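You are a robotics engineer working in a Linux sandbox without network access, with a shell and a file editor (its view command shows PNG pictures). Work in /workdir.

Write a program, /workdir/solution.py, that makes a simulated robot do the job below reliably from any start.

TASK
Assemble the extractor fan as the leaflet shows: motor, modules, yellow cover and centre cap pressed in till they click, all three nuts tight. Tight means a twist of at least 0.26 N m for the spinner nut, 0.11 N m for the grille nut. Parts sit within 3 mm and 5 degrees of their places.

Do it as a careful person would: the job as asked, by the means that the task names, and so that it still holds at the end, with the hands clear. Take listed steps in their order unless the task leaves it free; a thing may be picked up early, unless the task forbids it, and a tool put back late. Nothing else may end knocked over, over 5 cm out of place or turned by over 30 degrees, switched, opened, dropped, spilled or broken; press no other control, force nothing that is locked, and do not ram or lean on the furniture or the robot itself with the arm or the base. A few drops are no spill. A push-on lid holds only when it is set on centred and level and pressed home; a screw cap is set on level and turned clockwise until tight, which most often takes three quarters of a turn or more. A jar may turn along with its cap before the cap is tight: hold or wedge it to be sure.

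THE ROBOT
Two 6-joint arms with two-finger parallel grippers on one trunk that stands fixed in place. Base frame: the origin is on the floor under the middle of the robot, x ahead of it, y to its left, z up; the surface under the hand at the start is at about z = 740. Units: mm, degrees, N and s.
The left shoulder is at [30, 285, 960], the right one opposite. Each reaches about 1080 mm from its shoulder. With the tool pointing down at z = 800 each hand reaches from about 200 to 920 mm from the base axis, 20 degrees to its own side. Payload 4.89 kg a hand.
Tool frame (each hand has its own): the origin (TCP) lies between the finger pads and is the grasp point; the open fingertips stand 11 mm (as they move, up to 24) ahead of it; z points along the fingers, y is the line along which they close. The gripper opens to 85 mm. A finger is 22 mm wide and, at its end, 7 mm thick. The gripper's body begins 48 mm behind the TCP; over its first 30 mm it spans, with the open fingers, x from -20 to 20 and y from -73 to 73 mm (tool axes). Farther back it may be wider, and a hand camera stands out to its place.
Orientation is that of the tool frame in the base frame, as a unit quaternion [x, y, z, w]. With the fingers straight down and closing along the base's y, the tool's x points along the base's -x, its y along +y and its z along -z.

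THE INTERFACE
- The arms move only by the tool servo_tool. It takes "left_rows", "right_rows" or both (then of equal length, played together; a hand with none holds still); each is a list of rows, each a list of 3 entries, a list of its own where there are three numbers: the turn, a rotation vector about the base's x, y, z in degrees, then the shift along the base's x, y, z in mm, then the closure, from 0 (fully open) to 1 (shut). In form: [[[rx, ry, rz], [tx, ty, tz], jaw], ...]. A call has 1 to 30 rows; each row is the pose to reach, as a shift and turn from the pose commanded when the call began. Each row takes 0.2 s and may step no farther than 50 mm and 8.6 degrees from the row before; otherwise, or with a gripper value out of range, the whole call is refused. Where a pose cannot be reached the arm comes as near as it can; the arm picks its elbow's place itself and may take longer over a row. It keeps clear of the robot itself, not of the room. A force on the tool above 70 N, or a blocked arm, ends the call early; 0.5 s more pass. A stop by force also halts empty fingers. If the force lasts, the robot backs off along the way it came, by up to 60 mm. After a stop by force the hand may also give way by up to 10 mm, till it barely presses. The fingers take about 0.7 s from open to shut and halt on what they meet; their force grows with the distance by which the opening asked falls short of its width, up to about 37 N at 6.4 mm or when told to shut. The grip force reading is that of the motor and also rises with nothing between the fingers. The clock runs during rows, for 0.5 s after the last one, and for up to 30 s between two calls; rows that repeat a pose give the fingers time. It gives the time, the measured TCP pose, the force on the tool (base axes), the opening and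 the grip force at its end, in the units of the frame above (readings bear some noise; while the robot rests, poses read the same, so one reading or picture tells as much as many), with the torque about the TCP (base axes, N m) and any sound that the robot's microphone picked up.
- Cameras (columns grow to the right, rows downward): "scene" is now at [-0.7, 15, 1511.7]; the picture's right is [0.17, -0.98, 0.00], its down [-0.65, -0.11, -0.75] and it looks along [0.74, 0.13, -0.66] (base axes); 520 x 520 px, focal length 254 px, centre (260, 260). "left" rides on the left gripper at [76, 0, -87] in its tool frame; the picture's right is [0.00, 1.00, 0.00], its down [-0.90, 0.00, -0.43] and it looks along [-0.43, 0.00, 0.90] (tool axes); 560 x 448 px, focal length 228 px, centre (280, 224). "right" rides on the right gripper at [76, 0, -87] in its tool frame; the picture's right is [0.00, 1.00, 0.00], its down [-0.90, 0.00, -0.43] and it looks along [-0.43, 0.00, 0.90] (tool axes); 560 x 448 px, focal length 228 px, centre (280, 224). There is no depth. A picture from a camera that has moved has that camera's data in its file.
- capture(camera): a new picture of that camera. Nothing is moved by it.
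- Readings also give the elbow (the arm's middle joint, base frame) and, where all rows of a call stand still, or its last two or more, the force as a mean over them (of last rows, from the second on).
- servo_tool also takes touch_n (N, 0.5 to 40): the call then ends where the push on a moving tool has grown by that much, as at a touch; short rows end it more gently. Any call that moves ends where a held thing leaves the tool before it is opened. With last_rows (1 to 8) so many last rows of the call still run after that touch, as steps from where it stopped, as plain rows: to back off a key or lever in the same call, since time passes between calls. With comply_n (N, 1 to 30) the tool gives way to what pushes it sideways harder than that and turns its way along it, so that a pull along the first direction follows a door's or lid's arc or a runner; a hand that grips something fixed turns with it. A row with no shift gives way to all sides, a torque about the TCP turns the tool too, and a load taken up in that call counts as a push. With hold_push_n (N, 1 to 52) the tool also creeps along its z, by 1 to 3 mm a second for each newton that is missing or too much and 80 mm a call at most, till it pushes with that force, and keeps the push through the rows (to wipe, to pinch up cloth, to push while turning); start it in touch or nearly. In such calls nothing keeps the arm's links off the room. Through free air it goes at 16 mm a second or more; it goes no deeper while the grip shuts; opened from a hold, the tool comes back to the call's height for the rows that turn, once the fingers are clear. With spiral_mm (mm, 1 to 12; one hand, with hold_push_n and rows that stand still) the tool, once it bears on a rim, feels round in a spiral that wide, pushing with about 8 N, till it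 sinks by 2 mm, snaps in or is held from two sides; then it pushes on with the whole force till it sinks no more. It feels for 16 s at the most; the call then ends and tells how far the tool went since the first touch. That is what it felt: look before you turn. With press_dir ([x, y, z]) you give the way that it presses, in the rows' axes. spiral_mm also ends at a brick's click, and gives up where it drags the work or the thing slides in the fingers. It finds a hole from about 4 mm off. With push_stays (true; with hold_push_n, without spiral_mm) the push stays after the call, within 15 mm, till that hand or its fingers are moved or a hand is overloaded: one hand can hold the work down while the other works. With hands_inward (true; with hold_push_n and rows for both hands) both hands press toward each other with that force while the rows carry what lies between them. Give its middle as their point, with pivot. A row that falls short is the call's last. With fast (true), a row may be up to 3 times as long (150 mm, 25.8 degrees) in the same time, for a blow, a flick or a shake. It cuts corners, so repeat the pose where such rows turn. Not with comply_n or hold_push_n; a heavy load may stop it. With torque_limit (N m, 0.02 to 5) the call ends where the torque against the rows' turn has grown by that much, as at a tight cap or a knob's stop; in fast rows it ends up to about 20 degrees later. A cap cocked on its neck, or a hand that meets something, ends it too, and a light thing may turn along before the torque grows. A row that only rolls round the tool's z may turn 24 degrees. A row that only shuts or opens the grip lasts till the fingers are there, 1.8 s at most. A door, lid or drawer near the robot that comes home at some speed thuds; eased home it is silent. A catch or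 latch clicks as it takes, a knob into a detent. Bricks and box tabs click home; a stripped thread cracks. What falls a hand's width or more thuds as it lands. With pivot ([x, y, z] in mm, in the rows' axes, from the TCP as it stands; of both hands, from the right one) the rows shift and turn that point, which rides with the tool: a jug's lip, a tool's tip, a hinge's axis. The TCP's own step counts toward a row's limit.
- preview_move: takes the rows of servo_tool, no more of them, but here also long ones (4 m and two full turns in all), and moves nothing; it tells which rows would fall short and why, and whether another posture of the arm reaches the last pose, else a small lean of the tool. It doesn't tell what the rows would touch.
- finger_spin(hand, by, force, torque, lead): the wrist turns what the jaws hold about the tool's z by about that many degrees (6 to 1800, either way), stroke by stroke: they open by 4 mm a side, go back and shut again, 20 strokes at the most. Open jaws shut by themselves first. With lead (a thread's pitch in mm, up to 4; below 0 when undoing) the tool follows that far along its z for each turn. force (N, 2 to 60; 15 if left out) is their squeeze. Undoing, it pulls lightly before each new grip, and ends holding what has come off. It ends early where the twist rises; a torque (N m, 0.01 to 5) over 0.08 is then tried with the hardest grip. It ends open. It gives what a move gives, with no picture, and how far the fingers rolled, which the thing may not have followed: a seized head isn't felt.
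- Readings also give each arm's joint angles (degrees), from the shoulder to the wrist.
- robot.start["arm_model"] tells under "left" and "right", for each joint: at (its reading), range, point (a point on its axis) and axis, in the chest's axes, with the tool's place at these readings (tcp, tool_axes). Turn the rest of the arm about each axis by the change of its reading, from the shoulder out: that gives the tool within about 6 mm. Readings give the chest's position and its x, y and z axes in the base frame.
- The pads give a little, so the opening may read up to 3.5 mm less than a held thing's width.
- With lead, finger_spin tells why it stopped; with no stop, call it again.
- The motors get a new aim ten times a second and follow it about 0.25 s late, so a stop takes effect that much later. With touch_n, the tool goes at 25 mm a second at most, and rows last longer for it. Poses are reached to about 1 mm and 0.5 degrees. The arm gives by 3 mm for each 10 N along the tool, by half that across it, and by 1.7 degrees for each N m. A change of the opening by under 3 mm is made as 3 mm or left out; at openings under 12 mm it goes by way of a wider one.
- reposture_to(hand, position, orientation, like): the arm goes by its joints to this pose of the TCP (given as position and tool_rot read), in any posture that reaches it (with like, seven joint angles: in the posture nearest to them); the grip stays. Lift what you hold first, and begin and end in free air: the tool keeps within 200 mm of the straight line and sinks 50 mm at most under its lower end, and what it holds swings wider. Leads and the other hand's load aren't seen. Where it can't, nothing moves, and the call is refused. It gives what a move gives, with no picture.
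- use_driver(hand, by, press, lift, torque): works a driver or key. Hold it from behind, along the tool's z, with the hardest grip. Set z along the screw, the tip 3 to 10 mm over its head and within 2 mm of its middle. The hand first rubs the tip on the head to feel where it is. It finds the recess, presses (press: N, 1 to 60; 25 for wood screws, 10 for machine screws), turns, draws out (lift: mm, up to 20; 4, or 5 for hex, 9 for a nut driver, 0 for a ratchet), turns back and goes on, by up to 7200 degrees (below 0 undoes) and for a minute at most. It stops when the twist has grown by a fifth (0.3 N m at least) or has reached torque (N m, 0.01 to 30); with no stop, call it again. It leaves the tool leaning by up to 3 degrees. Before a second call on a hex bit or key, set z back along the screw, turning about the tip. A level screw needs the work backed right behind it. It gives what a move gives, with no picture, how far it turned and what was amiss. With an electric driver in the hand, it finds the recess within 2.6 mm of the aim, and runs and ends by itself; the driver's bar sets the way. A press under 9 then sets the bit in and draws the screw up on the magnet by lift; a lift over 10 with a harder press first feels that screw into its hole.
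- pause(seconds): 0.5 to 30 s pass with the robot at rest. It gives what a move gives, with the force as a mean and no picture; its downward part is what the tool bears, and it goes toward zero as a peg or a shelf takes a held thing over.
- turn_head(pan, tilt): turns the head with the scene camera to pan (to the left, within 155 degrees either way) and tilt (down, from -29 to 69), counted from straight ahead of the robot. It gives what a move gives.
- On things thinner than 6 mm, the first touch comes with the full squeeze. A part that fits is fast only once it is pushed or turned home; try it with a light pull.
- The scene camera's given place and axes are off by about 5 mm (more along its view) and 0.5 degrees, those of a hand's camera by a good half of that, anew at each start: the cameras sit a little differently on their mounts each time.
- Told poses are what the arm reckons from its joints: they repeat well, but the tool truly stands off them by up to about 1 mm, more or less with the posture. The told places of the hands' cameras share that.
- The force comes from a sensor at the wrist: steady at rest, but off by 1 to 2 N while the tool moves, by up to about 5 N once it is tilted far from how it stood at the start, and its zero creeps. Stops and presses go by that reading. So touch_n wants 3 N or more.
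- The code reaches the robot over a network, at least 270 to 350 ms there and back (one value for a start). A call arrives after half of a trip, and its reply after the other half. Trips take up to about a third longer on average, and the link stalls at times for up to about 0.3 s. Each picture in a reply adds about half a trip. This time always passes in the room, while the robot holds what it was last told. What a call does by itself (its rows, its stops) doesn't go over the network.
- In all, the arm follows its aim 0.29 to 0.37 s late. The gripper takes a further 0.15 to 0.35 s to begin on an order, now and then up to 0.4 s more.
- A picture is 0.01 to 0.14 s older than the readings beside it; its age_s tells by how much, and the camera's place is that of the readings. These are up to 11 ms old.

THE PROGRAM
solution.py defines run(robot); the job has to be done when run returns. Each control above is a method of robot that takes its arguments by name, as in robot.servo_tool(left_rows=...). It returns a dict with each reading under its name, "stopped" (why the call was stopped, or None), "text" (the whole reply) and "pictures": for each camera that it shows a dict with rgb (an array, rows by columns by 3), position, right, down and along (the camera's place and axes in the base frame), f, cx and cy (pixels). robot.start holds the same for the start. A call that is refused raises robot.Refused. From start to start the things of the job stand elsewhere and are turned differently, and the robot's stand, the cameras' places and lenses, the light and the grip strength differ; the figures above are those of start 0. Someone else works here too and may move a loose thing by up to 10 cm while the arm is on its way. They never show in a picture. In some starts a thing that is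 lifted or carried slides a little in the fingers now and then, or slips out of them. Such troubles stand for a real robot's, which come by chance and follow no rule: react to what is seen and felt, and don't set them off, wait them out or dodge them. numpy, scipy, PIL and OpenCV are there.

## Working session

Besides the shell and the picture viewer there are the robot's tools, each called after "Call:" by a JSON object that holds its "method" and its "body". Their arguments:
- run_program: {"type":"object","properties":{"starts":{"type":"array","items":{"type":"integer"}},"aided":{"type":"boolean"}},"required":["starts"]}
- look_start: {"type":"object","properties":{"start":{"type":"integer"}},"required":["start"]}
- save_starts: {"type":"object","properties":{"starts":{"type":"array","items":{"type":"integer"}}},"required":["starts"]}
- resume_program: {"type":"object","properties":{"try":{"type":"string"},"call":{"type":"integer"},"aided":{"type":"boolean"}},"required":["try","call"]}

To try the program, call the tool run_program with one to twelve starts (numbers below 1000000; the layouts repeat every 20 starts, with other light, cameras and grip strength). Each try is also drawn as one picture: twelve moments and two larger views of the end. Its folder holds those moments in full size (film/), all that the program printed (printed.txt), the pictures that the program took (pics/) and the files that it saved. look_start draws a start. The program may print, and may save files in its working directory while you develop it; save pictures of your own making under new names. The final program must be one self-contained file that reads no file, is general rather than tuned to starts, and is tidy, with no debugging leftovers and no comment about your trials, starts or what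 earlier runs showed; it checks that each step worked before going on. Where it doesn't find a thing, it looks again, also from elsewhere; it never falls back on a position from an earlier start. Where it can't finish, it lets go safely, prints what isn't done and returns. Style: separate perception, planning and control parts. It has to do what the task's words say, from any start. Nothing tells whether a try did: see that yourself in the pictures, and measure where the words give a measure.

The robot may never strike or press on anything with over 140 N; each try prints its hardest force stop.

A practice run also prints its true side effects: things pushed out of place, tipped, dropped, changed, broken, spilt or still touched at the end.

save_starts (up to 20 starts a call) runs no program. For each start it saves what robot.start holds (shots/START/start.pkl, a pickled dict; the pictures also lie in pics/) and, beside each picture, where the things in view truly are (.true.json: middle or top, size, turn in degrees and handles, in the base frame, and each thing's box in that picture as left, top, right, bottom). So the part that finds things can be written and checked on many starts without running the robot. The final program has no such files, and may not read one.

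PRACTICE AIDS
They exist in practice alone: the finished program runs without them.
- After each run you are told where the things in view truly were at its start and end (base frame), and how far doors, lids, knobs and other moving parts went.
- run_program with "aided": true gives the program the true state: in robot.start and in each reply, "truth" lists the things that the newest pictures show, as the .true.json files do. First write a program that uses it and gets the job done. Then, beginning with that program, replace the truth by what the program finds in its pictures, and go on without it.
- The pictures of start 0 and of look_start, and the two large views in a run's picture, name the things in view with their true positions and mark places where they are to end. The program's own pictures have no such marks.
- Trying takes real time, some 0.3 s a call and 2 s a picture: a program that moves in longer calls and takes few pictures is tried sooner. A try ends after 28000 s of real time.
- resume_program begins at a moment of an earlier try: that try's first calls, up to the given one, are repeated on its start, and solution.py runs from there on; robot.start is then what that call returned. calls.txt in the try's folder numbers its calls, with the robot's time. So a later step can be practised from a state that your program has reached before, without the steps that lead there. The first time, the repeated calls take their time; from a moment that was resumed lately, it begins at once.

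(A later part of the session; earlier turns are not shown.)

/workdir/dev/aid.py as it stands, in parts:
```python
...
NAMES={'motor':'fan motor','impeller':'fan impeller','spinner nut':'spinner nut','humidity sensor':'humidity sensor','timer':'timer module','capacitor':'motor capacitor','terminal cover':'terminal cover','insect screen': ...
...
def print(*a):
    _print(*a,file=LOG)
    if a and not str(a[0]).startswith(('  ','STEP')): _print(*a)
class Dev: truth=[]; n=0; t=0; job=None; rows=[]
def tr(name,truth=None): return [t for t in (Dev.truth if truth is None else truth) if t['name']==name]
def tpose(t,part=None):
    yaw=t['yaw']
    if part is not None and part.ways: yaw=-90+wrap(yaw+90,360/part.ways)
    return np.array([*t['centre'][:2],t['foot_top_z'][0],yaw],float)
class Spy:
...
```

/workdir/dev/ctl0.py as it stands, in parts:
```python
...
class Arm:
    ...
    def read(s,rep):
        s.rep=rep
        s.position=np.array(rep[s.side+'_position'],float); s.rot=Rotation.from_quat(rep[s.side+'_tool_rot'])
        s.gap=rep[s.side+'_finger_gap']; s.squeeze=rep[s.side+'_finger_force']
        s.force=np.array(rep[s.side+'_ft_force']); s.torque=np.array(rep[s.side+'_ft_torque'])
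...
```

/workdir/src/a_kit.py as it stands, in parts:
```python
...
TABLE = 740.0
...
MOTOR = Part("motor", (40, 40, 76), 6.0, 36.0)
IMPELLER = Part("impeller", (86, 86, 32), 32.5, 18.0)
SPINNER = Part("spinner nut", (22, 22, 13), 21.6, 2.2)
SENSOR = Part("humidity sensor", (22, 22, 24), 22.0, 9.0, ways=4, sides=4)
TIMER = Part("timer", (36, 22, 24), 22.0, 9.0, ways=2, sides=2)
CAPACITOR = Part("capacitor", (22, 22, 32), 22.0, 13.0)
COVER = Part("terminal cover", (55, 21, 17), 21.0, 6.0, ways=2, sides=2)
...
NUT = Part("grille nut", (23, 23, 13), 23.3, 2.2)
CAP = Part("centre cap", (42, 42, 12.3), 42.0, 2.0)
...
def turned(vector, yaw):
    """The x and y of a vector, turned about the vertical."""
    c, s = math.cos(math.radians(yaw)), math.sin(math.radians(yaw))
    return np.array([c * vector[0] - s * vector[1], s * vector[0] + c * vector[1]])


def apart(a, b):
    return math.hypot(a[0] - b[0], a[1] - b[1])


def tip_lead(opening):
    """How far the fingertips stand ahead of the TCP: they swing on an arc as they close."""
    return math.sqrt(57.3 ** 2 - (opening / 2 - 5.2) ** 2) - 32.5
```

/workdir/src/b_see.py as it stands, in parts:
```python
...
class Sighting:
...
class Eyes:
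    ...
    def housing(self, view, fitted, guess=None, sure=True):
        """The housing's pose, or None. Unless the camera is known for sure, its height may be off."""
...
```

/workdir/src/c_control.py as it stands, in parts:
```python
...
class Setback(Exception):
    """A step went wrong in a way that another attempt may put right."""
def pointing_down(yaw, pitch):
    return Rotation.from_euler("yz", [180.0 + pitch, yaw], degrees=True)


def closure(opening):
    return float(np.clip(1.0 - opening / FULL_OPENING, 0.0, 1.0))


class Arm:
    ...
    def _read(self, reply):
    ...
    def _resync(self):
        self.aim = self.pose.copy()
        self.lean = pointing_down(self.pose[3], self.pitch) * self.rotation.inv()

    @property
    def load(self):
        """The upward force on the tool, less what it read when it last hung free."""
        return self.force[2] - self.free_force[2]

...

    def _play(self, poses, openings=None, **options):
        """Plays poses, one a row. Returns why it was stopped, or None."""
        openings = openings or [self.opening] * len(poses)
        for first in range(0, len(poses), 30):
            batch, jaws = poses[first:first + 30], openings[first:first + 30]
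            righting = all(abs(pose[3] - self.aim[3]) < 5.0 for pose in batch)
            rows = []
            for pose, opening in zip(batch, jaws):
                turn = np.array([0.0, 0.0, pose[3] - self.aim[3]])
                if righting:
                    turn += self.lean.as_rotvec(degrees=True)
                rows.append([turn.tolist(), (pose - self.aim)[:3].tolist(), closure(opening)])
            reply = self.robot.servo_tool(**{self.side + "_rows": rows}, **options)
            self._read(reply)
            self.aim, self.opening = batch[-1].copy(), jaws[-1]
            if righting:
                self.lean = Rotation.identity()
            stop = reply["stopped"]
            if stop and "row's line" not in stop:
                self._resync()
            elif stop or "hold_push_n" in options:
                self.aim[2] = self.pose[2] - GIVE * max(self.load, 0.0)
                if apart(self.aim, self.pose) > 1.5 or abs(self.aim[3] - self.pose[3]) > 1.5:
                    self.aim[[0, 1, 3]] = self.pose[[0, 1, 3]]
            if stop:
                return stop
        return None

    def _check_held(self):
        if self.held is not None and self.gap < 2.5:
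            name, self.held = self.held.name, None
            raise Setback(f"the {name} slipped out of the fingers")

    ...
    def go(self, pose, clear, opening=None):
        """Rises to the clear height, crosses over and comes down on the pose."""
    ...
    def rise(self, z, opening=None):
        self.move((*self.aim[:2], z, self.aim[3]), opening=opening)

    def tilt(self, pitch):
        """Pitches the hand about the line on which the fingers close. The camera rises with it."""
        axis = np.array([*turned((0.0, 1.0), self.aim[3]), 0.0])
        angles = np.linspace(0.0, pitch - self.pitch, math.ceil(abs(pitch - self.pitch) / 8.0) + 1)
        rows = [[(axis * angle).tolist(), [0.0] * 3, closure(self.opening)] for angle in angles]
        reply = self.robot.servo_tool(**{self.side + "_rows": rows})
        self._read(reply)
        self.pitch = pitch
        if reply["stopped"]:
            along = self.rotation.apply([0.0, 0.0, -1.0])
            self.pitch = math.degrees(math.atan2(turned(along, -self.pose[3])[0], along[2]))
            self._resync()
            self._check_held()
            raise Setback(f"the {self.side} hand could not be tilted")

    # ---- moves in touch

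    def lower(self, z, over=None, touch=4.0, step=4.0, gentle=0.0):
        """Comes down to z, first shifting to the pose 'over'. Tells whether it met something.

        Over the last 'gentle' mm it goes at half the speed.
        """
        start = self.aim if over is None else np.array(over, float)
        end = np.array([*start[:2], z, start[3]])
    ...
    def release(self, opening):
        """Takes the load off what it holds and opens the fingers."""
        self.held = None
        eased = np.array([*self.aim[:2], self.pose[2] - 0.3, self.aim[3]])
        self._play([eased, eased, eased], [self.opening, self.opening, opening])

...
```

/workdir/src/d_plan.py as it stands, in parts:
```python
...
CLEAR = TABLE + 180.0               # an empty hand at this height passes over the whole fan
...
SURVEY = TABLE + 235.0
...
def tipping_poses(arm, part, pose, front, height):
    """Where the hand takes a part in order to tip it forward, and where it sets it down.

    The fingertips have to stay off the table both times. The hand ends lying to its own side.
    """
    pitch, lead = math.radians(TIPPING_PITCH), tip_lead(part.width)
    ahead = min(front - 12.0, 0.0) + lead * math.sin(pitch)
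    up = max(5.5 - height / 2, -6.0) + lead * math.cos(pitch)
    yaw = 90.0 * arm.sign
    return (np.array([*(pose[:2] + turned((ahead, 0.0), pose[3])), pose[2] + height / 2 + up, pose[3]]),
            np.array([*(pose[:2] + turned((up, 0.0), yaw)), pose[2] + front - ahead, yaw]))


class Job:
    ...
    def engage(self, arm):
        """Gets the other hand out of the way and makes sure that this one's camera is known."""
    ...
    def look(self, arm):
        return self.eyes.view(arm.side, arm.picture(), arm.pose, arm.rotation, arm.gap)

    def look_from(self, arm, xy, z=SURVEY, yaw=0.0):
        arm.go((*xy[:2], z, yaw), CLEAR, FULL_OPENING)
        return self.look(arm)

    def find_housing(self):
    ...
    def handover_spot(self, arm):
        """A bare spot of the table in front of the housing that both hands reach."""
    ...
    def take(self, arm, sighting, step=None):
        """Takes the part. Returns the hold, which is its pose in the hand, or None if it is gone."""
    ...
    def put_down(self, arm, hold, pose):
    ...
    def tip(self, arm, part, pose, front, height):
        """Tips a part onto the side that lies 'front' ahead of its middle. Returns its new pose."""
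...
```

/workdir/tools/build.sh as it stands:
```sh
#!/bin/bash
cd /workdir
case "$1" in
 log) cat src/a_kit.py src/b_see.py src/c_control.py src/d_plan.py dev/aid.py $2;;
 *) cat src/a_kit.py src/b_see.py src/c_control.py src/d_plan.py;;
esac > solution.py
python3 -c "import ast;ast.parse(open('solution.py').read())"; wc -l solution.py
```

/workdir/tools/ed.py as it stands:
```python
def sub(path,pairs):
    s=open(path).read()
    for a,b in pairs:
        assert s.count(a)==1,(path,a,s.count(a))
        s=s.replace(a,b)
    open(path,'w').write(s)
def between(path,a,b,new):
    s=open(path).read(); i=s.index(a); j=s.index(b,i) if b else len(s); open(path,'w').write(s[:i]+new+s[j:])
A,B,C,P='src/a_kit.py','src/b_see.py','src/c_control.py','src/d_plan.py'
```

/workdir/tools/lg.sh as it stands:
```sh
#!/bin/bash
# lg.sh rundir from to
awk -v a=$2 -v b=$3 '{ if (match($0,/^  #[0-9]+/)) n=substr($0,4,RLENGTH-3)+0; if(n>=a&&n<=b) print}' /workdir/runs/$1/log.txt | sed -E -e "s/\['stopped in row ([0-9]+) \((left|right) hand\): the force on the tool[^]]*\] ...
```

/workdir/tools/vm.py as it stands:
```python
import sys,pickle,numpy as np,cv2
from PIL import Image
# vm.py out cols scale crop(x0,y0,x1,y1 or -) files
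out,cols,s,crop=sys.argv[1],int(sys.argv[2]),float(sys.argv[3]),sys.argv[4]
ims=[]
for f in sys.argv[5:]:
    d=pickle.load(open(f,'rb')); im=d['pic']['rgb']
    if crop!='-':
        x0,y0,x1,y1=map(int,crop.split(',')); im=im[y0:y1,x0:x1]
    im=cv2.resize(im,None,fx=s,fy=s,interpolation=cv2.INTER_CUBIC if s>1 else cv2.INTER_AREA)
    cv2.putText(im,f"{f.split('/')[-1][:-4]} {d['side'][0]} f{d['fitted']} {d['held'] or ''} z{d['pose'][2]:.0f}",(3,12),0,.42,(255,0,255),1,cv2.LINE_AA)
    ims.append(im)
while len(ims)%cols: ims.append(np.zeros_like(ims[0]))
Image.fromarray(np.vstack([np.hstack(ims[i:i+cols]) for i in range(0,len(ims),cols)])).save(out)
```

```bash
cd /workdir; tools/lg.sh 025_start41 12 80 200; echo; tail -14 runs/025_start56/log.txt | cut -c1-230; cat runs/025_start56/printed.txt | tail -5
```

```text
 #12 r n=9 p=[714.2,-269.5,975.2] y=0 F=[0.5,0.4,0.4] Tz=-0.01 g=85.2/0 | otor[847,-317,744,-88,0] sing[669,61,740,9,0]
 #13 look right motor
 #14 r n=10 p=[438.3,0.1,974.6] y=0 F=[0.4,0.1,0.2] Tz=-0.01 g=85.2/0 | otor[847,-317,744,-88,0] sing[669,61,740,9,0]
 #15 look right motor
 EYES bare 0.0s True
SPOT [419.05301258 0. ]
 #16 r n=14 p=[769.4,-255.0,800.8] y=0 F=[0.6,0.7,-0.2] Tz=0.0 g=58.3/0 | otor[847,-317,744,-88,0] sing[669,61,740,9,0]
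 #17 look right motor
 EYES part 1.1s ([834.2,-232.9,744.0,0.3],err,[0.2,0.1,0.0,0.0],0.95)
 #18 r n=10 p=[833.9,-232.7,799.9] y=-30 F=[0.3,0.4,0.2] Tz=0.0 g=58.0/0 | otor[847,-317,744,-88,0] sing[669,61,740,9,0]
 #19 look right motor
 EYES part 1.6s ([833.9,-233.2,744.0,-4.4],err,[-0.1,-0.2,0.0,0.0],0.83)
 #20 r n=8 p=[834.4,-232.3,781.0] y=-30 F=[0.0,0.3,1.5] Tz=0.01 g=58.3/0 {touch_n: 5.0} TOUCH8 | otor[847,-317,744,-88,0] sing[669,61,740,9,0]
TIP setback centre cap the fingers came down on something
 #21 r n=3 p=[834.3,-233.1,781.0] y=-30 F=[0.6,0.6,0.3] Tz=0.01 g=61.2/0 | otor[847,-317,744,-88,0] sing[669,61,740,9,0]
 #22 r n=4 p=[833.8,-233.1,920.3] y=-30 F=[0.1,0.1,0.1] Tz=-0.01 g=61.2/0 | otor[847,-317,744,-88,0] sing[669,61,740,9,0]
 #23 r n=1 p=[834.0,-233.1,920.4] y=-30 F=[0.5,0.5,0.0] Tz=-0.01 g=61.2/0 | otor[847,-317,744,-88,0] sing[669,61,740,9,0]
 #24 r n=9 p=[644.4,-254.5,804.2] y=0 F=[0.3,0.2,0.8] Tz=-0.01 g=39.1/0 | otor[847,-317,744,-88,0] sing[669,61,740,9,0]
 #25 look right motor
 EYES part 1.5s ([644.3,-254.6,744.0,-1.0],err,[0.3,0.4,0.0,0.0],0.89)
 #26 r n=8 p=[644.1,-254.9,770.6] y=0 F=[0.8,0.5,0.4] Tz=0.01 g=39.1/0 {touch_n: 5.0} | otor[847,-317,744,-88,0] sing[669,61,740,9,0]
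 #27 r n=1 p=[644.1,-254.9,770.7] y=0 F=[0.6,0.1,0.6] Tz=-0.01 g=23.2/37 | otor[847,-317,744,-88,0] sing[669,61,740,9,0]
 #28 look right motor
 EYES hold 0.1s (axis,0,hold,[0.2,0.0,-26.7,-1.0],seen-hold,[-0.2,-0.0,0.0,0.0],true-hold,[-0.3,-0.1,0.0,0.0])
 #29 r n=17 p=[418.8,90.1,801.5] y=0 F=[0.7,0.5,0.2] Tz=0.0 g=23.2/37 | otor[847,-317,744,-88,0] sing[669,61,740,9,0]
 #30 r n=10 p=[419.2,89.9,766.6] y=0 F=[0.0,0.3,0.9] Tz=0.0 g=23.2/37 {touch_n: 4.0} TOUCH10 | otor[847,-317,744,-88,0] sing[669,61,740,9,0]
 #31 r n=3 p=[419.2,89.9,766.5] y=0 F=[-0.2,-0.1,0.4] Tz=0.01 g=37.2/0 | otor[847,-317,744,-88,0] sing[669,61,740,9,0]
 #32 r n=4 p=[419.1,89.9,920.7] y=0 F=[0.4,0.4,0.3] Tz=-0.01 g=37.2/0 | otor[847,-317,744,-88,0] sing[669,61,740,9,0]
 #33 r n=12 p=[418.9,98.9,825.6] y=-90 F=[0.0,0.7,0.3] Tz=0.0 g=37.2/0 | otor[847,-317,744,-88,0] sing[669,61,740,9,0]
 #34 r n=4 p=[418.8,99.1,825.5] y=-90 F=[-0.2,0.9,1.2] Tz=0.0 g=37.2/0 | otor[847,-317,744,-88,0] sing[669,61,740,9,0]
 #35 r n=13 p=[419.6,99.0,769.1] y=-90 F=[-0.2,1.0,1.7] Tz=0.01 g=37.2/0 {touch_n: 5.0} | otor[847,-317,744,-88,0] sing[669,61,740,9,0]
 #36 r n=1 p=[419.6,99.0,769.2] y=-90 F=[0.0,1.0,1.5] Tz=0.0 g=23.2/37 | otor[847,-317,744,-88,0] sing[669,61,740,9,0]
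 #37 r n=3 p=[418.7,68.1,825.4] y=-90 F=[-0.3,0.2,1.1] Tz=0.0 g=23.2/37 | otor[847,-317,744,-88,0] sing[669,61,740,9,0]
 #38 r n=13 p=[419.0,68.3,825.9] y=-90 F=[1.1,-2.3,-4.8] Tz=0.14 g=23.2/36 | otor[847,-317,744,-88,0] sing[669,61,740,9,0]
 #39 r n=19 p=[420.2,68.8,792.0] y=-89 F=[1.1,-1.6,-4.6] Tz=0.17 g=23.2/37 {touch_n: 3.0} [the right forearm leant on something,up to 67 N,hardest press of base,trunk or arm so far: 67 N,stops so far:
 #40 r n=3 p=[420.1,68.5,791.6] y=-91 F=[1.6,-1.5,-4.4] Tz=0.21 g=37.2/0 [the right forearm leant on something,up to 16 N,hardest press of base,trunk or arm so far: 67 N,stops so far: 1] | otor[847,-3
 #41 r n=1 p=[420.0,68.3,824.2] y=-91 F=[1.7,-2.0,-4.9] Tz=0.22 g=37.2/0 [the right forearm leant on something,up to 5 N,heard: thud,hardest press of base,trunk or arm so far: 67 N,stops so far: 1] | 
 #42 r n=10 p=[420.1,68.3,824.2] y=-90 F=[0.4,-0.1,0.2] Tz=0.0 g=37.2/0 [heard: thud,hardest press of base,trunk or arm so far: 67 N,stops so far: 1] | otor[847,-317,744,-88,0] sing[669,61,740,9,0]
 #43 r n=24 p=[419.3,89.9,810.5] y=90 F=[0.4,0.3,0.5] Tz=0.0 g=40.4/0 [hardest press of base,trunk or arm so far: 67 N,stops so far: 1] | otor[847,-317,744,-88,0] sing[669,61,740,9,0]
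 #44 look right motor
 #45 r n=13 p=[418.5,90.0,809.4] y=-0 F=[0.4,0.3,0.3] Tz=0.0 g=40.4/0 [hardest press of base,trunk or arm so far: 67 N,stops so far: 1] | otor[847,-317,744,-88,0] sing[669,61,740,9,0]
 #46 look right motor
 #47 r n=13 p=[419.0,89.2,810.1] y=-90 F=[0.3,0.4,0.2] Tz=0.02 g=40.4/0 [hardest press of base,trunk or arm so far: 67 N,stops so far: 1] | otor[847,-317,744,-88,0] sing[669,61,740,9,0]
 #48 look right motor
TIP grille nut [(180,[-93.0,75.0])]
 #49 r n=3 p=[419.0,89.5,919.9] y=-90 F=[0.8,-0.1,-0.3] Tz=0.0 g=40.4/0 [hardest press of base,trunk or arm so far: 67 N,stops so far: 1] | otor[847,-317,744,-88,0] sing[669,61,740,9,0]
 #50 r n=17 p=[772.7,-330.1,804.2] y=0 F=[1.1,0.3,0.0] Tz=0.01 g=37.2/0 [hardest press of base,trunk or arm so far: 67 N,stops so far: 1] | otor[847,-317,744,-88,0] sing[669,61,740,9,0]
 #51 look right motor
 EYES part 1.4s ([772.7,-329.6,744.0,-1.1],err,[0.7,0.4,0.0,0.0],0.78)
 #52 r n=8 p=[772.6,-330.2,770.3] y=-0 F=[0.0,-0.3,0.6] Tz=-0.01 g=37.2/0 {touch_n: 5.0} [hardest press of base,trunk or arm so far: 67 N,stops so far: 1] | otor[847,-317,744,-88,0] sing[669,61,740,9,
 #53 r n=1 p=[772.6,-330.2,770.3] y=0 F=[0.3,-0.3,0.7] Tz=-0.01 g=21.6/36 [hardest press of base,trunk or arm so far: 67 N,stops so far: 1] | otor[847,-317,744,-88,0] sing[669,61,740,9,0]
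 #54 look right motor
 EYES hold 0.1s (axis,0,hold,[0.1,0.0,-26.3,-1.1],seen-hold,[-0.3,-0.0,0.0,0.0],true-hold,[-0.7,0.2,0.0,0.0])
 #55 r n=21 p=[418.9,179.9,801.3] y=0 F=[0.4,0.3,-0.1] Tz=0.0 g=21.6/37 [hardest press of base,trunk or arm so far: 67 N,stops so far: 1] | otor[847,-317,744,-88,0] sing[669,61,740,9,0]
 #56 r n=10 p=[419.2,179.7,766.2] y=0 F=[0.4,-0.1,1.0] Tz=-0.02 g=21.6/37 {touch_n: 4.0} [hardest press of base,trunk or arm so far: 67 N,stops so far: 1,stopped in row 10 (right hand): the force on t
 #57 r n=3 p=[419.2,179.6,766.2] y=-0 F=[0.5,-0.4,0.5] Tz=-0.01 g=35.5/0 [hardest press of base,trunk or arm so far: 67 N,stops so far: 1] | otor[847,-317,744,-88,0] sing[669,61,740,9,0]
 #58 r n=4 p=[419.1,179.7,920.3] y=0 F=[0.5,0.0,-0.1] Tz=-0.01 g=35.5/0 [hardest press of base,trunk or arm so far: 67 N,stops so far: 1] | otor[847,-317,744,-88,0] sing[669,61,740,9,0]
 #59 r n=12 p=[419.0,189.7,825.4] y=-90 F=[0.4,0.2,0.0] Tz=0.01 g=35.5/0 [hardest press of base,trunk or arm so far: 67 N,stops so far: 1] | otor[847,-317,744,-88,0] sing[669,61,740,9,0]
 #60 r n=4 p=[419.3,188.9,826.2] y=-90 F=[-0.4,0.1,1.8] Tz=0.0 g=35.5/0 [hardest press of base,trunk or arm so far: 67 N,stops so far: 1] | otor[847,-317,744,-88,0] sing[669,61,740,9,0]
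 #61 r n=13 p=[419.0,189.3,768.7] y=-90 F=[-0.7,0.0,1.1] Tz=0.02 g=35.5/0 {touch_n: 5.0} [hardest press of base,trunk or arm so far: 67 N,stops so far: 1] | otor[847,-317,744,-88,0] sing[669,61,740,9,
 #62 r n=1 p=[419.0,189.3,768.5] y=-90 F=[-0.5,0.2,1.5] Tz=0.02 g=22.1/37 [hardest press of base,trunk or arm so far: 67 N,stops so far: 1] | otor[847,-317,744,-88,0] sing[669,61,740,9,0]
 #63 r n=3 p=[419.2,157.8,825.7] y=-90 F=[0.0,0.7,1.1] Tz=0.0 g=22.1/37 [hardest press of base,trunk or arm so far: 67 N,stops so far: 1] | otor[847,-317,744,-88,0] sing[669,61,740,9,0]
 #64 r n=13 p=[418.5,157.1,825.3] y=-90 F=[1.6,-1.6,-4.5] Tz=0.22 g=22.1/37 [hardest press of base,trunk or arm so far: 67 N,stops so far: 1] | otor[847,-317,744,-88,0] sing[669,61,740,9,0]
 #65 r n=19 p=[420.2,157.7,819.7] y=-89 F=[1.5,-1.9,-5.0] Tz=0.19 g=22.1/37 {touch_n: 3.0} [the right forearm leant on something,up to 72 N,hardest press of base,trunk or arm so far: 70 N,stops so far
 #66 r n=3 p=[420.3,157.6,819.4] y=-90 F=[1.7,-2.5,-4.6] Tz=0.21 g=36.4/0 [hardest press of base,trunk or arm so far: 70 N,stops so far: 2] | otor[847,-317,744,-88,0] sing[669,61,740,9,0]
 #67 r n=1 p=[420.1,157.8,824.9] y=-90 F=[1.8,-1.9,-4.7] Tz=0.23 g=36.4/0 [hardest press of base,trunk or arm so far: 70 N,stops so far: 2] | otor[847,-317,744,-88,0] sing[669,61,740,9,0]
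 #68 r n=10 p=[420.3,157.7,825.3] y=-90 F=[1.0,0.3,-0.1] Tz=0.01 g=36.4/0 [hardest press of base,trunk or arm so far: 70 N,stops so far: 2] | otor[847,-317,744,-88,0] sing[669,61,740,9,0]
 #69 r n=24 p=[419.2,179.8,809.4] y=90 F=[0.3,0.2,0.5] Tz=0.01 g=36.4/0 [hardest press of base,trunk or arm so far: 70 N,stops so far: 2] | otor[847,-317,744,-88,0] sing[669,61,740,9,0]
 #70 look right motor
 #71 r n=13 p=[419.3,179.7,809.0] y=0 F=[0.5,0.3,0.3] Tz=0.0 g=36.4/0 [hardest press of base,trunk or arm so far: 70 N,stops so far: 2] | otor[847,-317,744,-88,0] sing[669,61,740,9,0]
 #72 look right motor
 #73 r n=13 p=[419.4,179.7,809.4] y=-90 F=[0.5,0.3,-0.1] Tz=0.01 g=36.4/0 [hardest press of base,trunk or arm so far: 70 N,stops so far: 2] | otor[847,-317,744,-88,0] sing[669,61,740,9,0]
 #74 look right motor
TIP spinner nut [(0,[-8.0,114.0])]
 #75 r n=17 p=[410.9,294.2,800.1] y=0 F=[0.5,0.5,0.6] Tz=0.01 g=36.4/0 [hardest press of base,trunk or arm so far: 70 N,stops so far: 2] | otor[847,-317,744,-88,0] sing[669,61,740,9,0]
 #76 look right motor
 EYES part 1.4s ([411.1,293.8,740.0,-0.6],err,[0.1,-0.2,0.0,0.0],0.86)
 #77 r n=8 p=[411.0,293.8,767.1] y=0 F=[0.8,0.1,0.8] Tz=0.01 g=36.4/0 {touch_n: 5.0} [hardest press of base,trunk or arm so far: 70 N,stops so far: 2] | otor[847,-317,744,-88,0] sing[669,61,740,9,0]
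 #78 r n=1 p=[411.0,293.8,767.0] y=0 F=[0.7,0.8,0.6] Tz=0.0 g=21.6/37 [hardest press of base,trunk or arm so far: 70 N,stops so far: 2] | otor[847,-317,744,-88,0] sing[669,61,740,9,0]
 #79 look right motor
 EYES hold 0.1s (axis,0,hold,[0.1,0.0,-27.0,-0.7],seen-hold,[0.3,-0.0,0.0,0.0],true-hold,[-0.1,0.2,0.0,0.0])
 #80 r n=24 p=[555.8,45.3,915.3] y=0 F=[0.5,0.0,0.3] Tz=0.0 g=0.0/30 [heard: thud,hardest press of base,trunk or arm so far: 70 N,stops so far: 2,stopped in row 11 (right hand): the held thing left th
TIP setback spinner nut the spinner nut slipped out of the fingers

  #94 t=260.8 r n=13 p=[526.0, 8.4, 767.5] y=-90 F=[-0.9, -0.3, -1.4] Tz=0.06 g=49.6/0 {'touch_n': 5.0}  | otor[888, -394, 744, 80, 0] sing[776, -7, 740, -170, 0]
  #95 t=262.9 r n=1 p=[526.1, 8.5, 767.6] y=-90 F=[-1.1, -0.2, -1.6] Tz=0.07 g=36.1/37   | otor[888, -394, 744, 80, 0] sing[776, -7, 740, -170, 0]
  #96 t=264.5 r n=3 p=[525.6, -16.7, 825.3] y=-90 F=[-0.8, 0.8, -1.9] Tz=0.02 g=36.1/37   | otor[888, -394, 744, 80, 0] sing[776, -7, 740, -170, 0]
  #97 t=268.2 r n=13 p=[526.0, -17.2, 825.2] y=-90 F=[1.7, 0.2, 1.0] Tz=0.25 g=36.1/37   | otor[888, -394, 744, 80, 0] sing[776, -7, 740, -170, 0]
  #98 t=273.1 r n=19 p=[525.5, -16.0, 761.1] y=-90 F=[1.8, -0.3, 1.5] Tz=0.26 g=36.1/37 {'touch_n': 3.0} ['stopped in row 19 (right hand): the force on the tool change..far along as the tool got'] | otor[888, -394, 744, 80, 0] sin
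  #99 t=274.8 r n=3 p=[525.9, -16.3, 762.2] y=-90 F=[0.9, -0.3, 1.8] Tz=0.15 g=49.6/0   |
  #100 t=276.2 r n=2 p=[525.8, -16.8, 826.3] y=-90 F=[1.7, 0.0, 0.8] Tz=0.23 g=49.6/0   |
  #101 t=279.1 r n=10 p=[525.9, -16.5, 826.3] y=-90 F=[-0.4, 0.2, -0.8] Tz=-0.02 g=49.6/0   |
  #102 t=284.8 r n=24 p=[525.8, -0.1, 808.8] y=90 F=[-0.8, -0.4, -0.3] Tz=-0.01 g=52.9/0   |
  #103 look right motor
  #104 t=288.9 r n=13 p=[526.0, -0.2, 808.7] y=0 F=[-0.8, -0.4, 0.2] Tz=0.01 g=52.9/0   |
  #105 look right motor
  #106 t=293.0 r n=13 p=[526.1, -0.1, 809.0] y=-90 F=[-0.5, -0.4, -0.3] Tz=-0.01 g=52.9/0   |
  #107 look right motor
  File "solution.py", line 1497, in run
    t=state(part); res.append((t['tilt'],np.round(t['centre'][:2]-pose[:2]).tolist()))
  File "solution.py", line 1480, in state
    t=min(tr(NAMES[part.name]),key=lambda t:apart(t['centre'],spot)); return t
ValueError: min() iterable argument is empty
```

```bash
cd /workdir; cat > tmp/t30.py <<'E'
import pickle,numpy as np
s=pickle.load(open('shots/0/start.pkl','rb'))
np.set_printoptions(suppress=True,precision=2)
m=s['arm_model']
for side in ('right',):
    print(m[side] if not isinstance(m[side],dict) else '')
    if isinstance(m[side],dict):
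        for k,v in m[side].items():
            if isinstance(v,list) and isinstance(v[0],dict):
                for j in v: print(j)
            else: print(k,v)
print([k for k in s])
E
./py tmp/t30.py; tail -12 runs/025_start48/log.txt | cut -c1-260; grep -c . runs/025_start41/calls.txt; sed -n 36,42p runs/025_start41/calls.txt | cut -c1-300
```

```text
at [0.43, 9.78, 0.0, 83.19, 92.96, 90.01, 0.43]
range [[-170.0, 170.0], [-95.0, 112.0], [0.0, 0.0], [2.0, 164.0], [-66.0, 273.0], [-170.0, 170.0], [-175.0, 175.0]]
point [[60.0, -420.0, 0.0], [59.0, -282.0, 0.0], [59.0, -282.0, 0.0], [132.1, -412.5, 418.8], [523.6, -409.5, 398.5], [522.6, -282.5, 398.5], [622.6, -281.8, 298.5]]
axis [[0.0, 0.0, 1.0], [-0.0075, 1.0, 0.0], [0.0, 0.0, 0.0], [-0.0075, 1.0, 0.0], [0.0075, -1.0, 0.0], [-1.0, -0.0075, 0.0003], [-0.0003, -0.0002, -1.0]]
slides [False, False, False, False, False, False, False]
tcp [622.6, -281.8, 156.4]
tool_axes [[-1.0, 0.0, 0.0003], [0.0, 1.0, -0.0002], [-0.0003, -0.0002, -1.0]]
['stopped', 'text', 't', 'left_position', 'left_tool_rot', 'left_ft_force', 'left_ft_torque', 'left_finger_gap', 'left_finger_force', 'left_joint angles', 'left_elbow', 'right_position', 'right_tool_rot', 'right_ft_force', 'right_ft_torque', 'right_finger_gap', 'right_finger_force', 'right_joint angles', 'right_elbow', 'chest position', 'chest axes', 'head pan, tilt', 'pictures', 'arm_model']
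  EYES hold 0.2s ('axis', 0, 'hold', [-0.4, 0.0, -24.9, -3.5], 'seen-hold', [-0.2, -0.0, 0.0, 0.0], 'true-hold', [-0.1, -0.1, 0.0, 0.0])
  #21 t=69.3 r n=18 p=[267.5, 0.7, 800.2] y=0 F=[0.3, -0.1, 0.0] Tz=0.02 g=41.7/29   | otor[690, -375, 744, -90, 0] sing[518, 44, 740, -154, 0]
  #22 t=72.5 r n=10 p=[267.9, 0.5, 764.8] y=0 F=[0.0, 0.0, 1.0] Tz=0.01 g=41.7/29 {'touch_n': 4.0} ['stopped in row 10 (right hand): the force on the tool change..far along as the tool got'] | otor[690, -375, 744, -90, 0] sing[518, 44, 740, -154, 0]
  #23 t=74.6 r n=3 p=[267.9, 0.5, 764.8] y=0 F=[0.0, -0.1, 0.5] Tz=0.01 g=56.3/0   | otor[690, -375, 744, -90, 0] sing[518, 44, 740, -154, 0]
  #24 t=76.5 r n=4 p=[267.7, 0.3, 920.7] y=-0 F=[-0.4, -0.2, -0.2] Tz=-0.02 g=56.3/0   | otor[690, -375, 744, -90, 0] sing[518, 44, 740, -154, 0]
  #25 t=80.0 r n=12 p=[267.6, 7.7, 825.2] y=-90 F=[-0.2, -0.4, 0.6] Tz=0.02 g=56.3/0   | otor[690, -375, 744, -90, 0] sing[518, 44, 740, -154, 0]
  #26 t=81.9 r n=4 p=[267.3, 8.0, 825.7] y=-90 F=[0.1, 0.7, -0.7] Tz=-0.02 g=56.3/0   | otor[690, -375, 744, -90, 0] sing[518, 44, 740, -154, 0]
  #27 t=85.5 r n=13 p=[267.5, 8.1, 767.0] y=-90 F=[-0.7, 0.4, -0.5] Tz=0.03 g=56.3/0 {'touch_n': 5.0}  | otor[690, -375, 744, -90, 0] sing[518, 44, 740, -154, 0]
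  #28 t=88.0 r n=1 p=[267.4, 8.1, 767.1] y=-90 F=[-0.4, 0.4, -0.5] Tz=0.02 g=41.2/29   | otor[690, -375, 744, -90, 0] sing[518, 44, 740, -154, 0]
  #29 t=89.6 r n=3 p=[267.0, -20.5, 825.6] y=-90 F=[-0.2, 0.4, -0.8] Tz=0.01 g=41.2/29   | otor[690, -375, 744, -90, 0] sing[518, 44, 740, -154, 0]
  #30 t=93.6 r n=13 p=[266.8, -20.5, 825.8] y=-90 F=[0.2, 0.9, 0.8] Tz=0.08 g=41.2/29  ['right hand out of reach, approached as far as the arm can: r..y 0.0 mm and 6.0 degrees)'] | otor[690, -375, 744, -90, 0] sing[518, 44, 740, -154, 0]
  #31 t=95.1 r n=17 p=[266.9, -20.8, 822.8] y=-90 F=[0.2, 0.5, 1.1] Tz=0.1 g=41.2/29 {'touch_n': 3.0} ['right hand out of reach, approached as far as the arm can: r..y 5.0 mm and 0.0 degrees)'] | otor[690, -375, 744, -90, 0] sing[518, 44, 740, -154, 0]
98
36 101.2 s servo_tool
37 102.9 s servo_tool
38 106.6 s servo_tool
39 109.8 s servo_tool
40 111.8 s servo_tool
41 113.1 s servo_tool
42 116.2 s servo_tool
```

View /workdir/runs/025_start41/film.png

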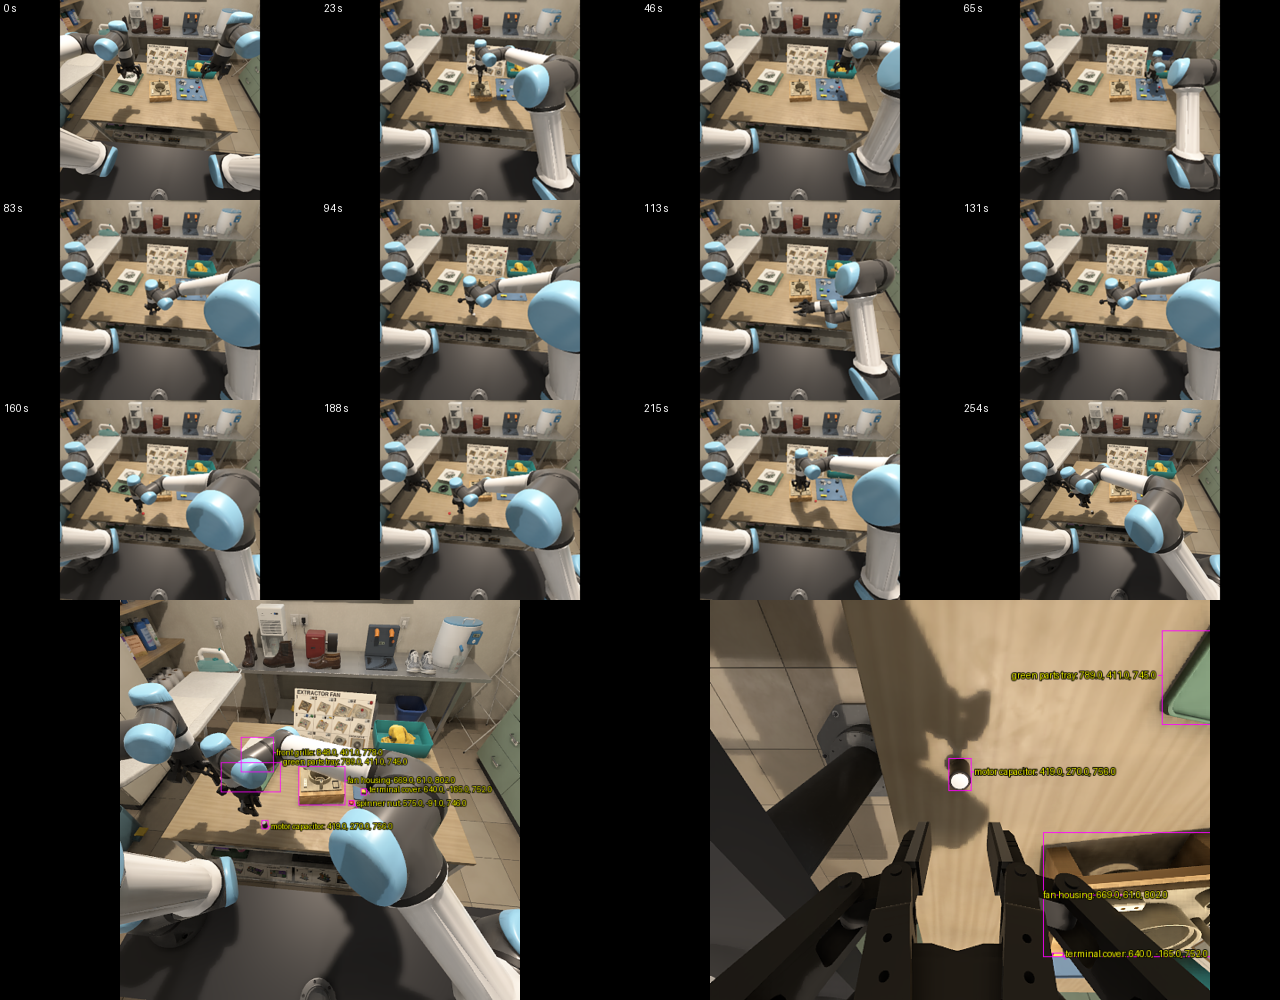

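```bash
cd /workdir; ./py tools/vm.py tmp/a.png 3 1.4 140,60,420,330 runs/025_start47/v495.pkl runs/025_start47/v497.pkl runs/025_start47/v499.pkl runs/025_start56/v103.pkl runs/025_start56/v105.pkl runs/025_start56/v107.pkl; grep -n -B2 -A8 "#482" runs/025_start47/log.txt | head -3 | cut -c1-200
```

```text
516-  #480 t=1232.6 r n=13 p=[393.4, 0.1, 810.4] y=-0 F=[0.6, 0.0, -0.1] Tz=0.01 g=40.5/0   | otor[736, -447, 744, -91, 0] sing[643, -47, 740, 14, 0]
517-  #481 look right motor
518:  #482 t=1236.7 r n=13 p=[393.4, 0.1, 810.9] y=-90 F=[0.7, -0.2, -0.2] Tz=0.01 g=40.5/0   | otor[736, -447, 744, -91, 0] sing[643, -47, 740, 14, 0]
```

View /workdir/tmp/a.png

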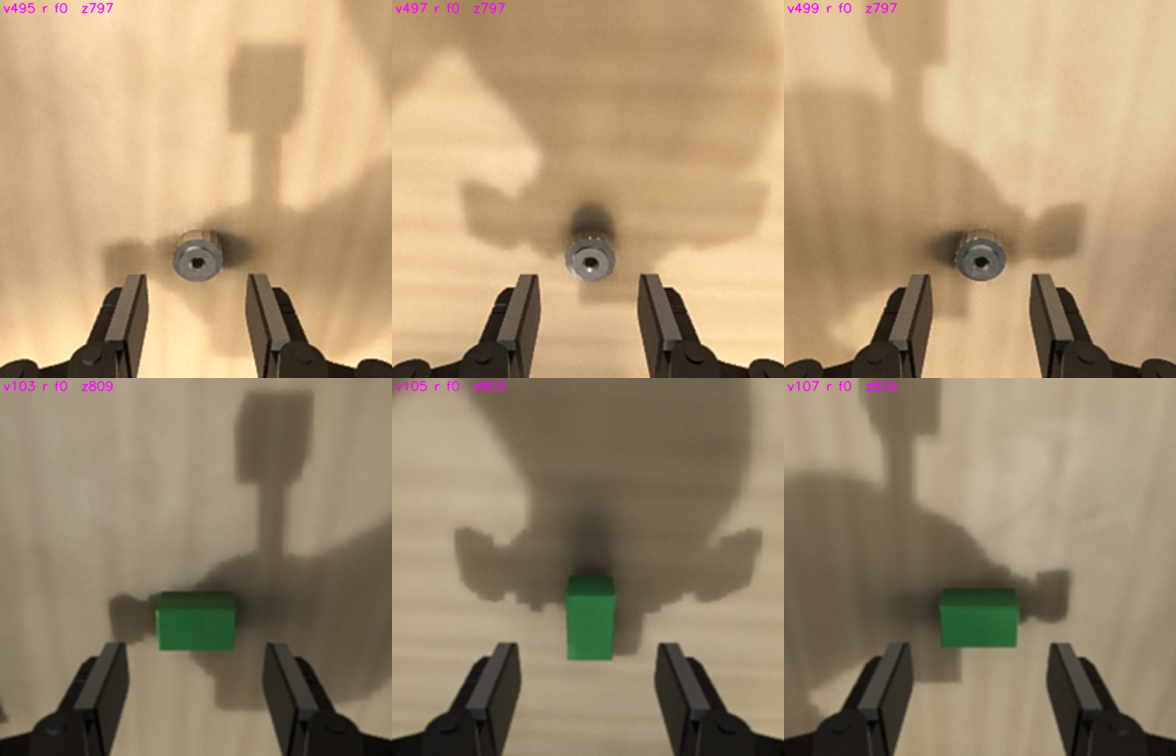

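```bash
cd /workdir; ./py tools/vm.py tmp/a.png 2 1.2 - runs/025_start41/v017.pkl runs/025_start41/v019.pkl; ./py - <<'E'
import pickle
d=pickle.load(open('runs/025_start41/v019.pkl','rb'))
for t in d['truth']: print({k:v for k,v in t.items() if k in('name','centre','size','yaw','foot_top_z')})
E
```

```text
{'name': 'fan housing', 'centre': [669.0, 61.0, 802.0], 'size': [220.0, 200.0, 124.0], 'yaw': 9.0, 'foot_top_z': [740.0, 864.0]}
{'name': 'fan impeller', 'centre': [827.0, -161.0, 760.0], 'size': [85.0, 87.0, 32.0], 'yaw': -88.0, 'foot_top_z': [744.0, 776.0]}
{'name': 'motor capacitor', 'centre': [711.0, -297.0, 760.0], 'size': [22.0, 22.0, 32.0], 'yaw': -88.0, 'foot_top_z': [744.0, 776.0]}
{'name': 'insect screen', 'centre': [686.0, 429.0, 753.0], 'size': [99.0, 99.0, 19.0], 'yaw': -100.0, 'foot_top_z': [744.0, 763.0]}
{'name': 'front grille', 'centre': [848.0, 401.0, 778.0], 'size': [188.0, 188.0, 68.0], 'yaw': -100.0, 'foot_top_z': [744.0, 812.0]}
{'name': 'fan motor', 'centre': [847.0, -317.0, 782.0], 'size': [40.0, 40.0, 76.0], 'yaw': -88.0, 'foot_top_z': [744.0, 820.0]}
{'name': 'spinner nut', 'centre': [772.0, -330.0, 750.0], 'size': [22.0, 22.0, 13.0], 'yaw': -88.0, 'foot_top_z': [744.0, 757.0]}
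{'name': 'timer module', 'centre': [715.0, -147.0, 756.0], 'size': [36.0, 22.0, 24.0], 'yaw': -88.0, 'foot_top_z': [744.0, 768.0]}
{'name': 'humidity sensor', 'centre': [705.0, -212.0, 756.0], 'size': [22.0, 22.0, 24.0], 'yaw': -88.0, 'foot_top_z': [744.0, 768.0]}
{'name': 'terminal cover', 'centre': [640.0, -165.0, 752.0], 'size': [55.0, 21.0, 17.0], 'yaw': -88.0, 'foot_top_z': [744.0, 761.0]}
{'name': 'grille nut', 'centre': [644.0, -255.0, 750.0], 'size': [23.0, 23.0, 13.0], 'yaw': -88.0, 'foot_top_z': [744.0, 757.0]}
{'name': 'grille nut', 'centre': [647.0, -330.0, 750.0], 'size': [23.0, 23.0, 13.0], 'yaw': -88.0, 'foot_top_z': [744.0, 757.0]}
{'name': 'centre cap', 'centre': [834.0, -233.0, 750.0], 'size': [42.0, 42.0, 12.0], 'yaw': -90.0, 'foot_top_z': [744.0, 756.0]}
{'name': 'module tray', 'centre': [748.0, -236.0, 745.0], 'size': [280.0, 300.0, 11.0], 'yaw': -88.0, 'foot_top_z': [740.0, 751.0]}
{'name': 'yellow t-shirt', 'centre': [1033.0, -356.0, 776.0]}
{'name': 'small washing tub', 'centre': [1030.0, -365.0, 785.0], 'size': [290.0, 220.0, 90.0], 'yaw': -90.0, 'foot_top_z': [740.0, 830.0]}
```

View /workdir/tmp/a.png

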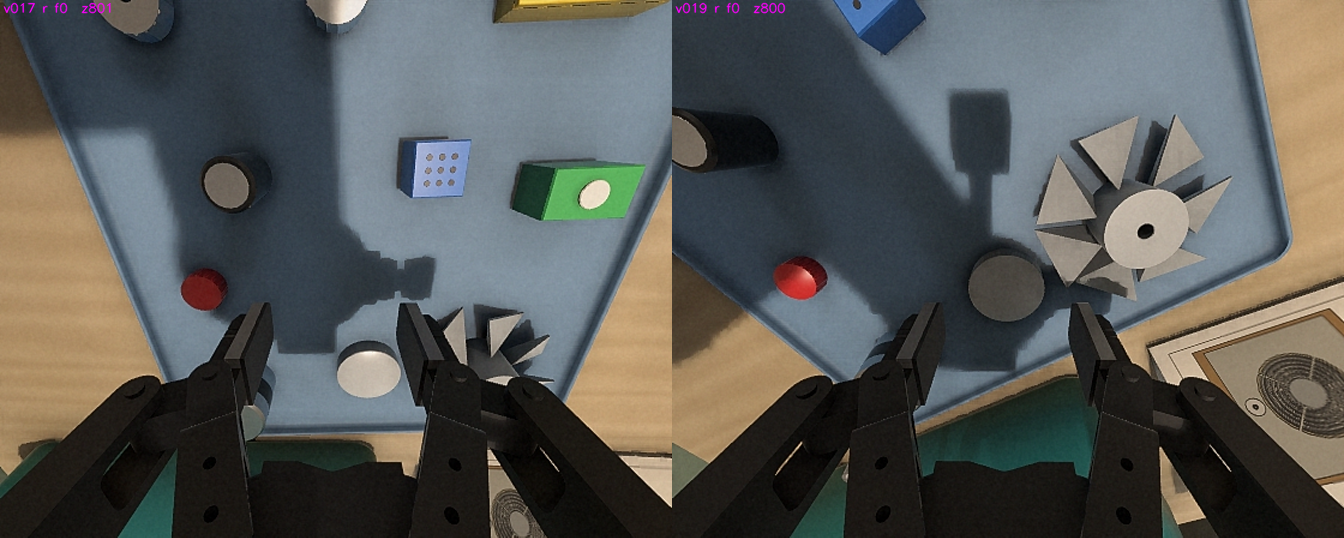

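```bash
cd /workdir
cat > tmp/e.py <<'E'
exec(open('tools/ed.py').read())
sub(C,[("""            righting = all(abs(pose[3] - self.aim[3]) < 5.0 for pose in batch)
            rows = []
            for pose, opening in zip(batch, jaws):
                turn = np.array([0.0, 0.0, pose[3] - self.aim[3]])
                if righting:
                    turn += self.lean.as_rotvec(degrees=True)
                rows.append([turn.tolist(), (pose - self.aim)[:3].tolist(), closure(opening)])
            reply = self.robot.servo_tool(**{self.side + "_rows": rows}, **options)
            self._read(reply)
            self.aim, self.opening = batch[-1].copy(), jaws[-1]
            if righting:
                self.lean = Rotation.identity()
            stop = reply["stopped"]
""","""            level = all(abs(pose[3] - self.aim[3]) < 5.0 for pose in batch)
            righting = np.clip(self.lean, -2.5, 2.5) * level
            stop = self._send([(righting + (0.0, 0.0, pose[3] - self.aim[3]), (pose - self.aim)[:3], opening)
                               for pose, opening in zip(batch, jaws)], **options)
            self.aim, self.opening, self.lean = batch[-1].copy(), jaws[-1], self.lean - righting
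"""),
("""        self.lean = pointing_down(self.pose[3], self.pitch) * self.rotation.inv()
""","""        self.lean = (pointing_down(self.pose[3], self.pitch) * self.rotation.inv()).as_rotvec(degrees=True)
"""),
("""    def _play(self, poses""","""    def _send(self, rows, **options):
        \"\"\"Sends rows of turn, shift and opening. Returns why they were stopped, or None.\"\"\"
        rows = [[turn.tolist(), shift.tolist(), closure(opening)] for turn, shift, opening in rows]
        try:
            reply = self.robot.servo_tool(**{self.side + "_rows": rows}, **options)
        except self.robot.Refused as reason:
            raise Setback(f"the {self.side} arm refused a move: {reason}") from reason
        self._read(reply)
        return reply["stopped"]

    def _play(self, poses"""),
])
between(C,"        rows = [[(axis * angle)","    # ---- moves in touch","""        self._send([(axis * angle, np.zeros(3), self.opening) for angle in angles])
        back = self.rotation.apply([0.0, 0.0, -1.0])
        self.pitch = math.degrees(math.atan2(turned(back, -self.pose[3])[0], back[2]))
        if abs(self.pitch - pitch) > 2.5:
            self._resync()
            self._check_held()
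            raise Setback(f"the {self.side} hand could not be tilted")
        self.pitch = pitch

""")
sub(P,[("    yaw = 90.0 * arm.sign\n","    yaw = -90.0 * arm.sign\n")])
E
./py tmp/e.py
cat > dev/tip.py <<'E'
def run(robot):
    job=Dev.job=Job(Spy(robot)); rng=np.random.default_rng(int(robot.start['right_position'][0]*10))
    job.find_housing(); arm=job.engage(job.right)
    v=job.look_from(arm,job.housing[:2]+(45,-330)); T=v.truth
    todo=[Sighting(part,tpose(tr(NAMES[part.name],T)[0],part),1.) for part in (CAP,NUT,SPINNER,CAPACITOR,COVER,SENSOR,TIMER,MOTOR,IMPELLER) if tr(NAMES[part.name],T)]
    job.sightings=list(todo); spot=job.handover_spot(arm); print('SPOT',spot)
    def state(part,pose):
        return min(tr(NAMES[part.name]),key=lambda t:apart(t['centre'],pose),default=None)
    def shot(part,k,pose):
        v=job.look(arm); d=pickle.load(open(v.name+'.pkl','rb')); d['lie']=(part.name,k); d['at']=pose.copy(); pickle.dump(d,open(v.name+'.pkl','wb'))
    todo=[s for s in todo if s.part is not IMPELLER]
    for s in todo[::1 if rng.random()<.6 else -1]:
        part=s.part
        try:
            hold=job.take(arm,s)
            if hold is None: print('TIP skip',part.name); arm.rise(CLEAR); continue
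            home=job.taken_from[1]
            pose=job.put_down(arm,hold,np.array([*spot,TABLE,0. if part.ways else arm.aim[3]+hold[3]])).pose; pose[3]=90
            L,W,H=(part.size[1],part.size[0],part.size[2]); grip=replace(part,width=W); res=[]
            seq=[(L/2,H),(H/2,L)]*2 if part is not MOTOR else [(20,33),(16.4,40)]
            if part is NUT: seq=[(11.6,13.4),(4.9,23.3),(11.6,13.4),(8.5,23.3)]
            for k,(front,height) in enumerate(seq):
                arm.go((*pose[:2],TABLE+100,90),TABLE+100,W+16.); job.look(arm); t=state(part,pose)
                if t is not None and (part is not MOTOR or not k): pose[:2]=t['centre'][:2]
                if part is MOTOR and k: pose[3]=-90
                pose=job.tip(arm,grip,pose,front,height); kk=k+1 if part is not MOTOR else 1+3*k
                for y in (90,rng.uniform(-70,40)):
                    arm.go((*pose[:2],TABLE+(76 if part is MOTOR and k else 2*front)+24+tip_lead(W+16),y),TABLE+80,W+16.); shot(part,kk,pose)
                t=state(part,pose)
                if k<3:
                    arm.go((*(pose[:2]+rng.uniform(-60,130,2)),SURVEY,rng.uniform(-30,60)),CLEAR,85.); shot(part,kk,pose)
                res.append(t and (t['tilt'],np.round(t['centre'][:2]-pose[:2]).tolist()))
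                if t and t['tilt']!=[90,180,90,0][kk-1]: break
            print('TIP',part.name,res)
            if t and t['tilt']==0:
                hold=job.take(arm,Sighting(part,tpose(t,part),1.)); job.put_down(arm,hold,home)
            else: break
        except Setback as e:
            print('TIP setback',part.name,e); arm.held=None; arm.release(60.); arm.rise(CLEAR); arm.tilt(0.)
            if apart(arm.aim,spot)<60: break
    arm.rise(CLEAR)
E
tools/build.sh log dev/tip.py
./py - <<'E'
import numpy as np,itertools
from scipy.spatial.transform import Rotation as R
for pat in ([0,90],[90,0],[0,0,90],[0,0,0,90],[0,90,0]):
    r=R.identity(); seen={(0,0,1)}; n=0
    for o in itertools.islice(itertools.cycle(pat),20):
        r=R.from_euler('y',90,degrees=True)*R.from_euler('z',-o,degrees=True)*r; n+=1
        seen.add(tuple(np.round(r.inv().apply([0,0,1])).astype(int)))
        if len(seen)==6: break
    print(pat,n,len(seen))
E
```

```text
1513 solution.py
[0, 90] 20 4
[90, 0] 20 4
[0, 0, 90] 8 6
[0, 0, 0, 90] 6 6
[0, 90, 0] 7 6
```

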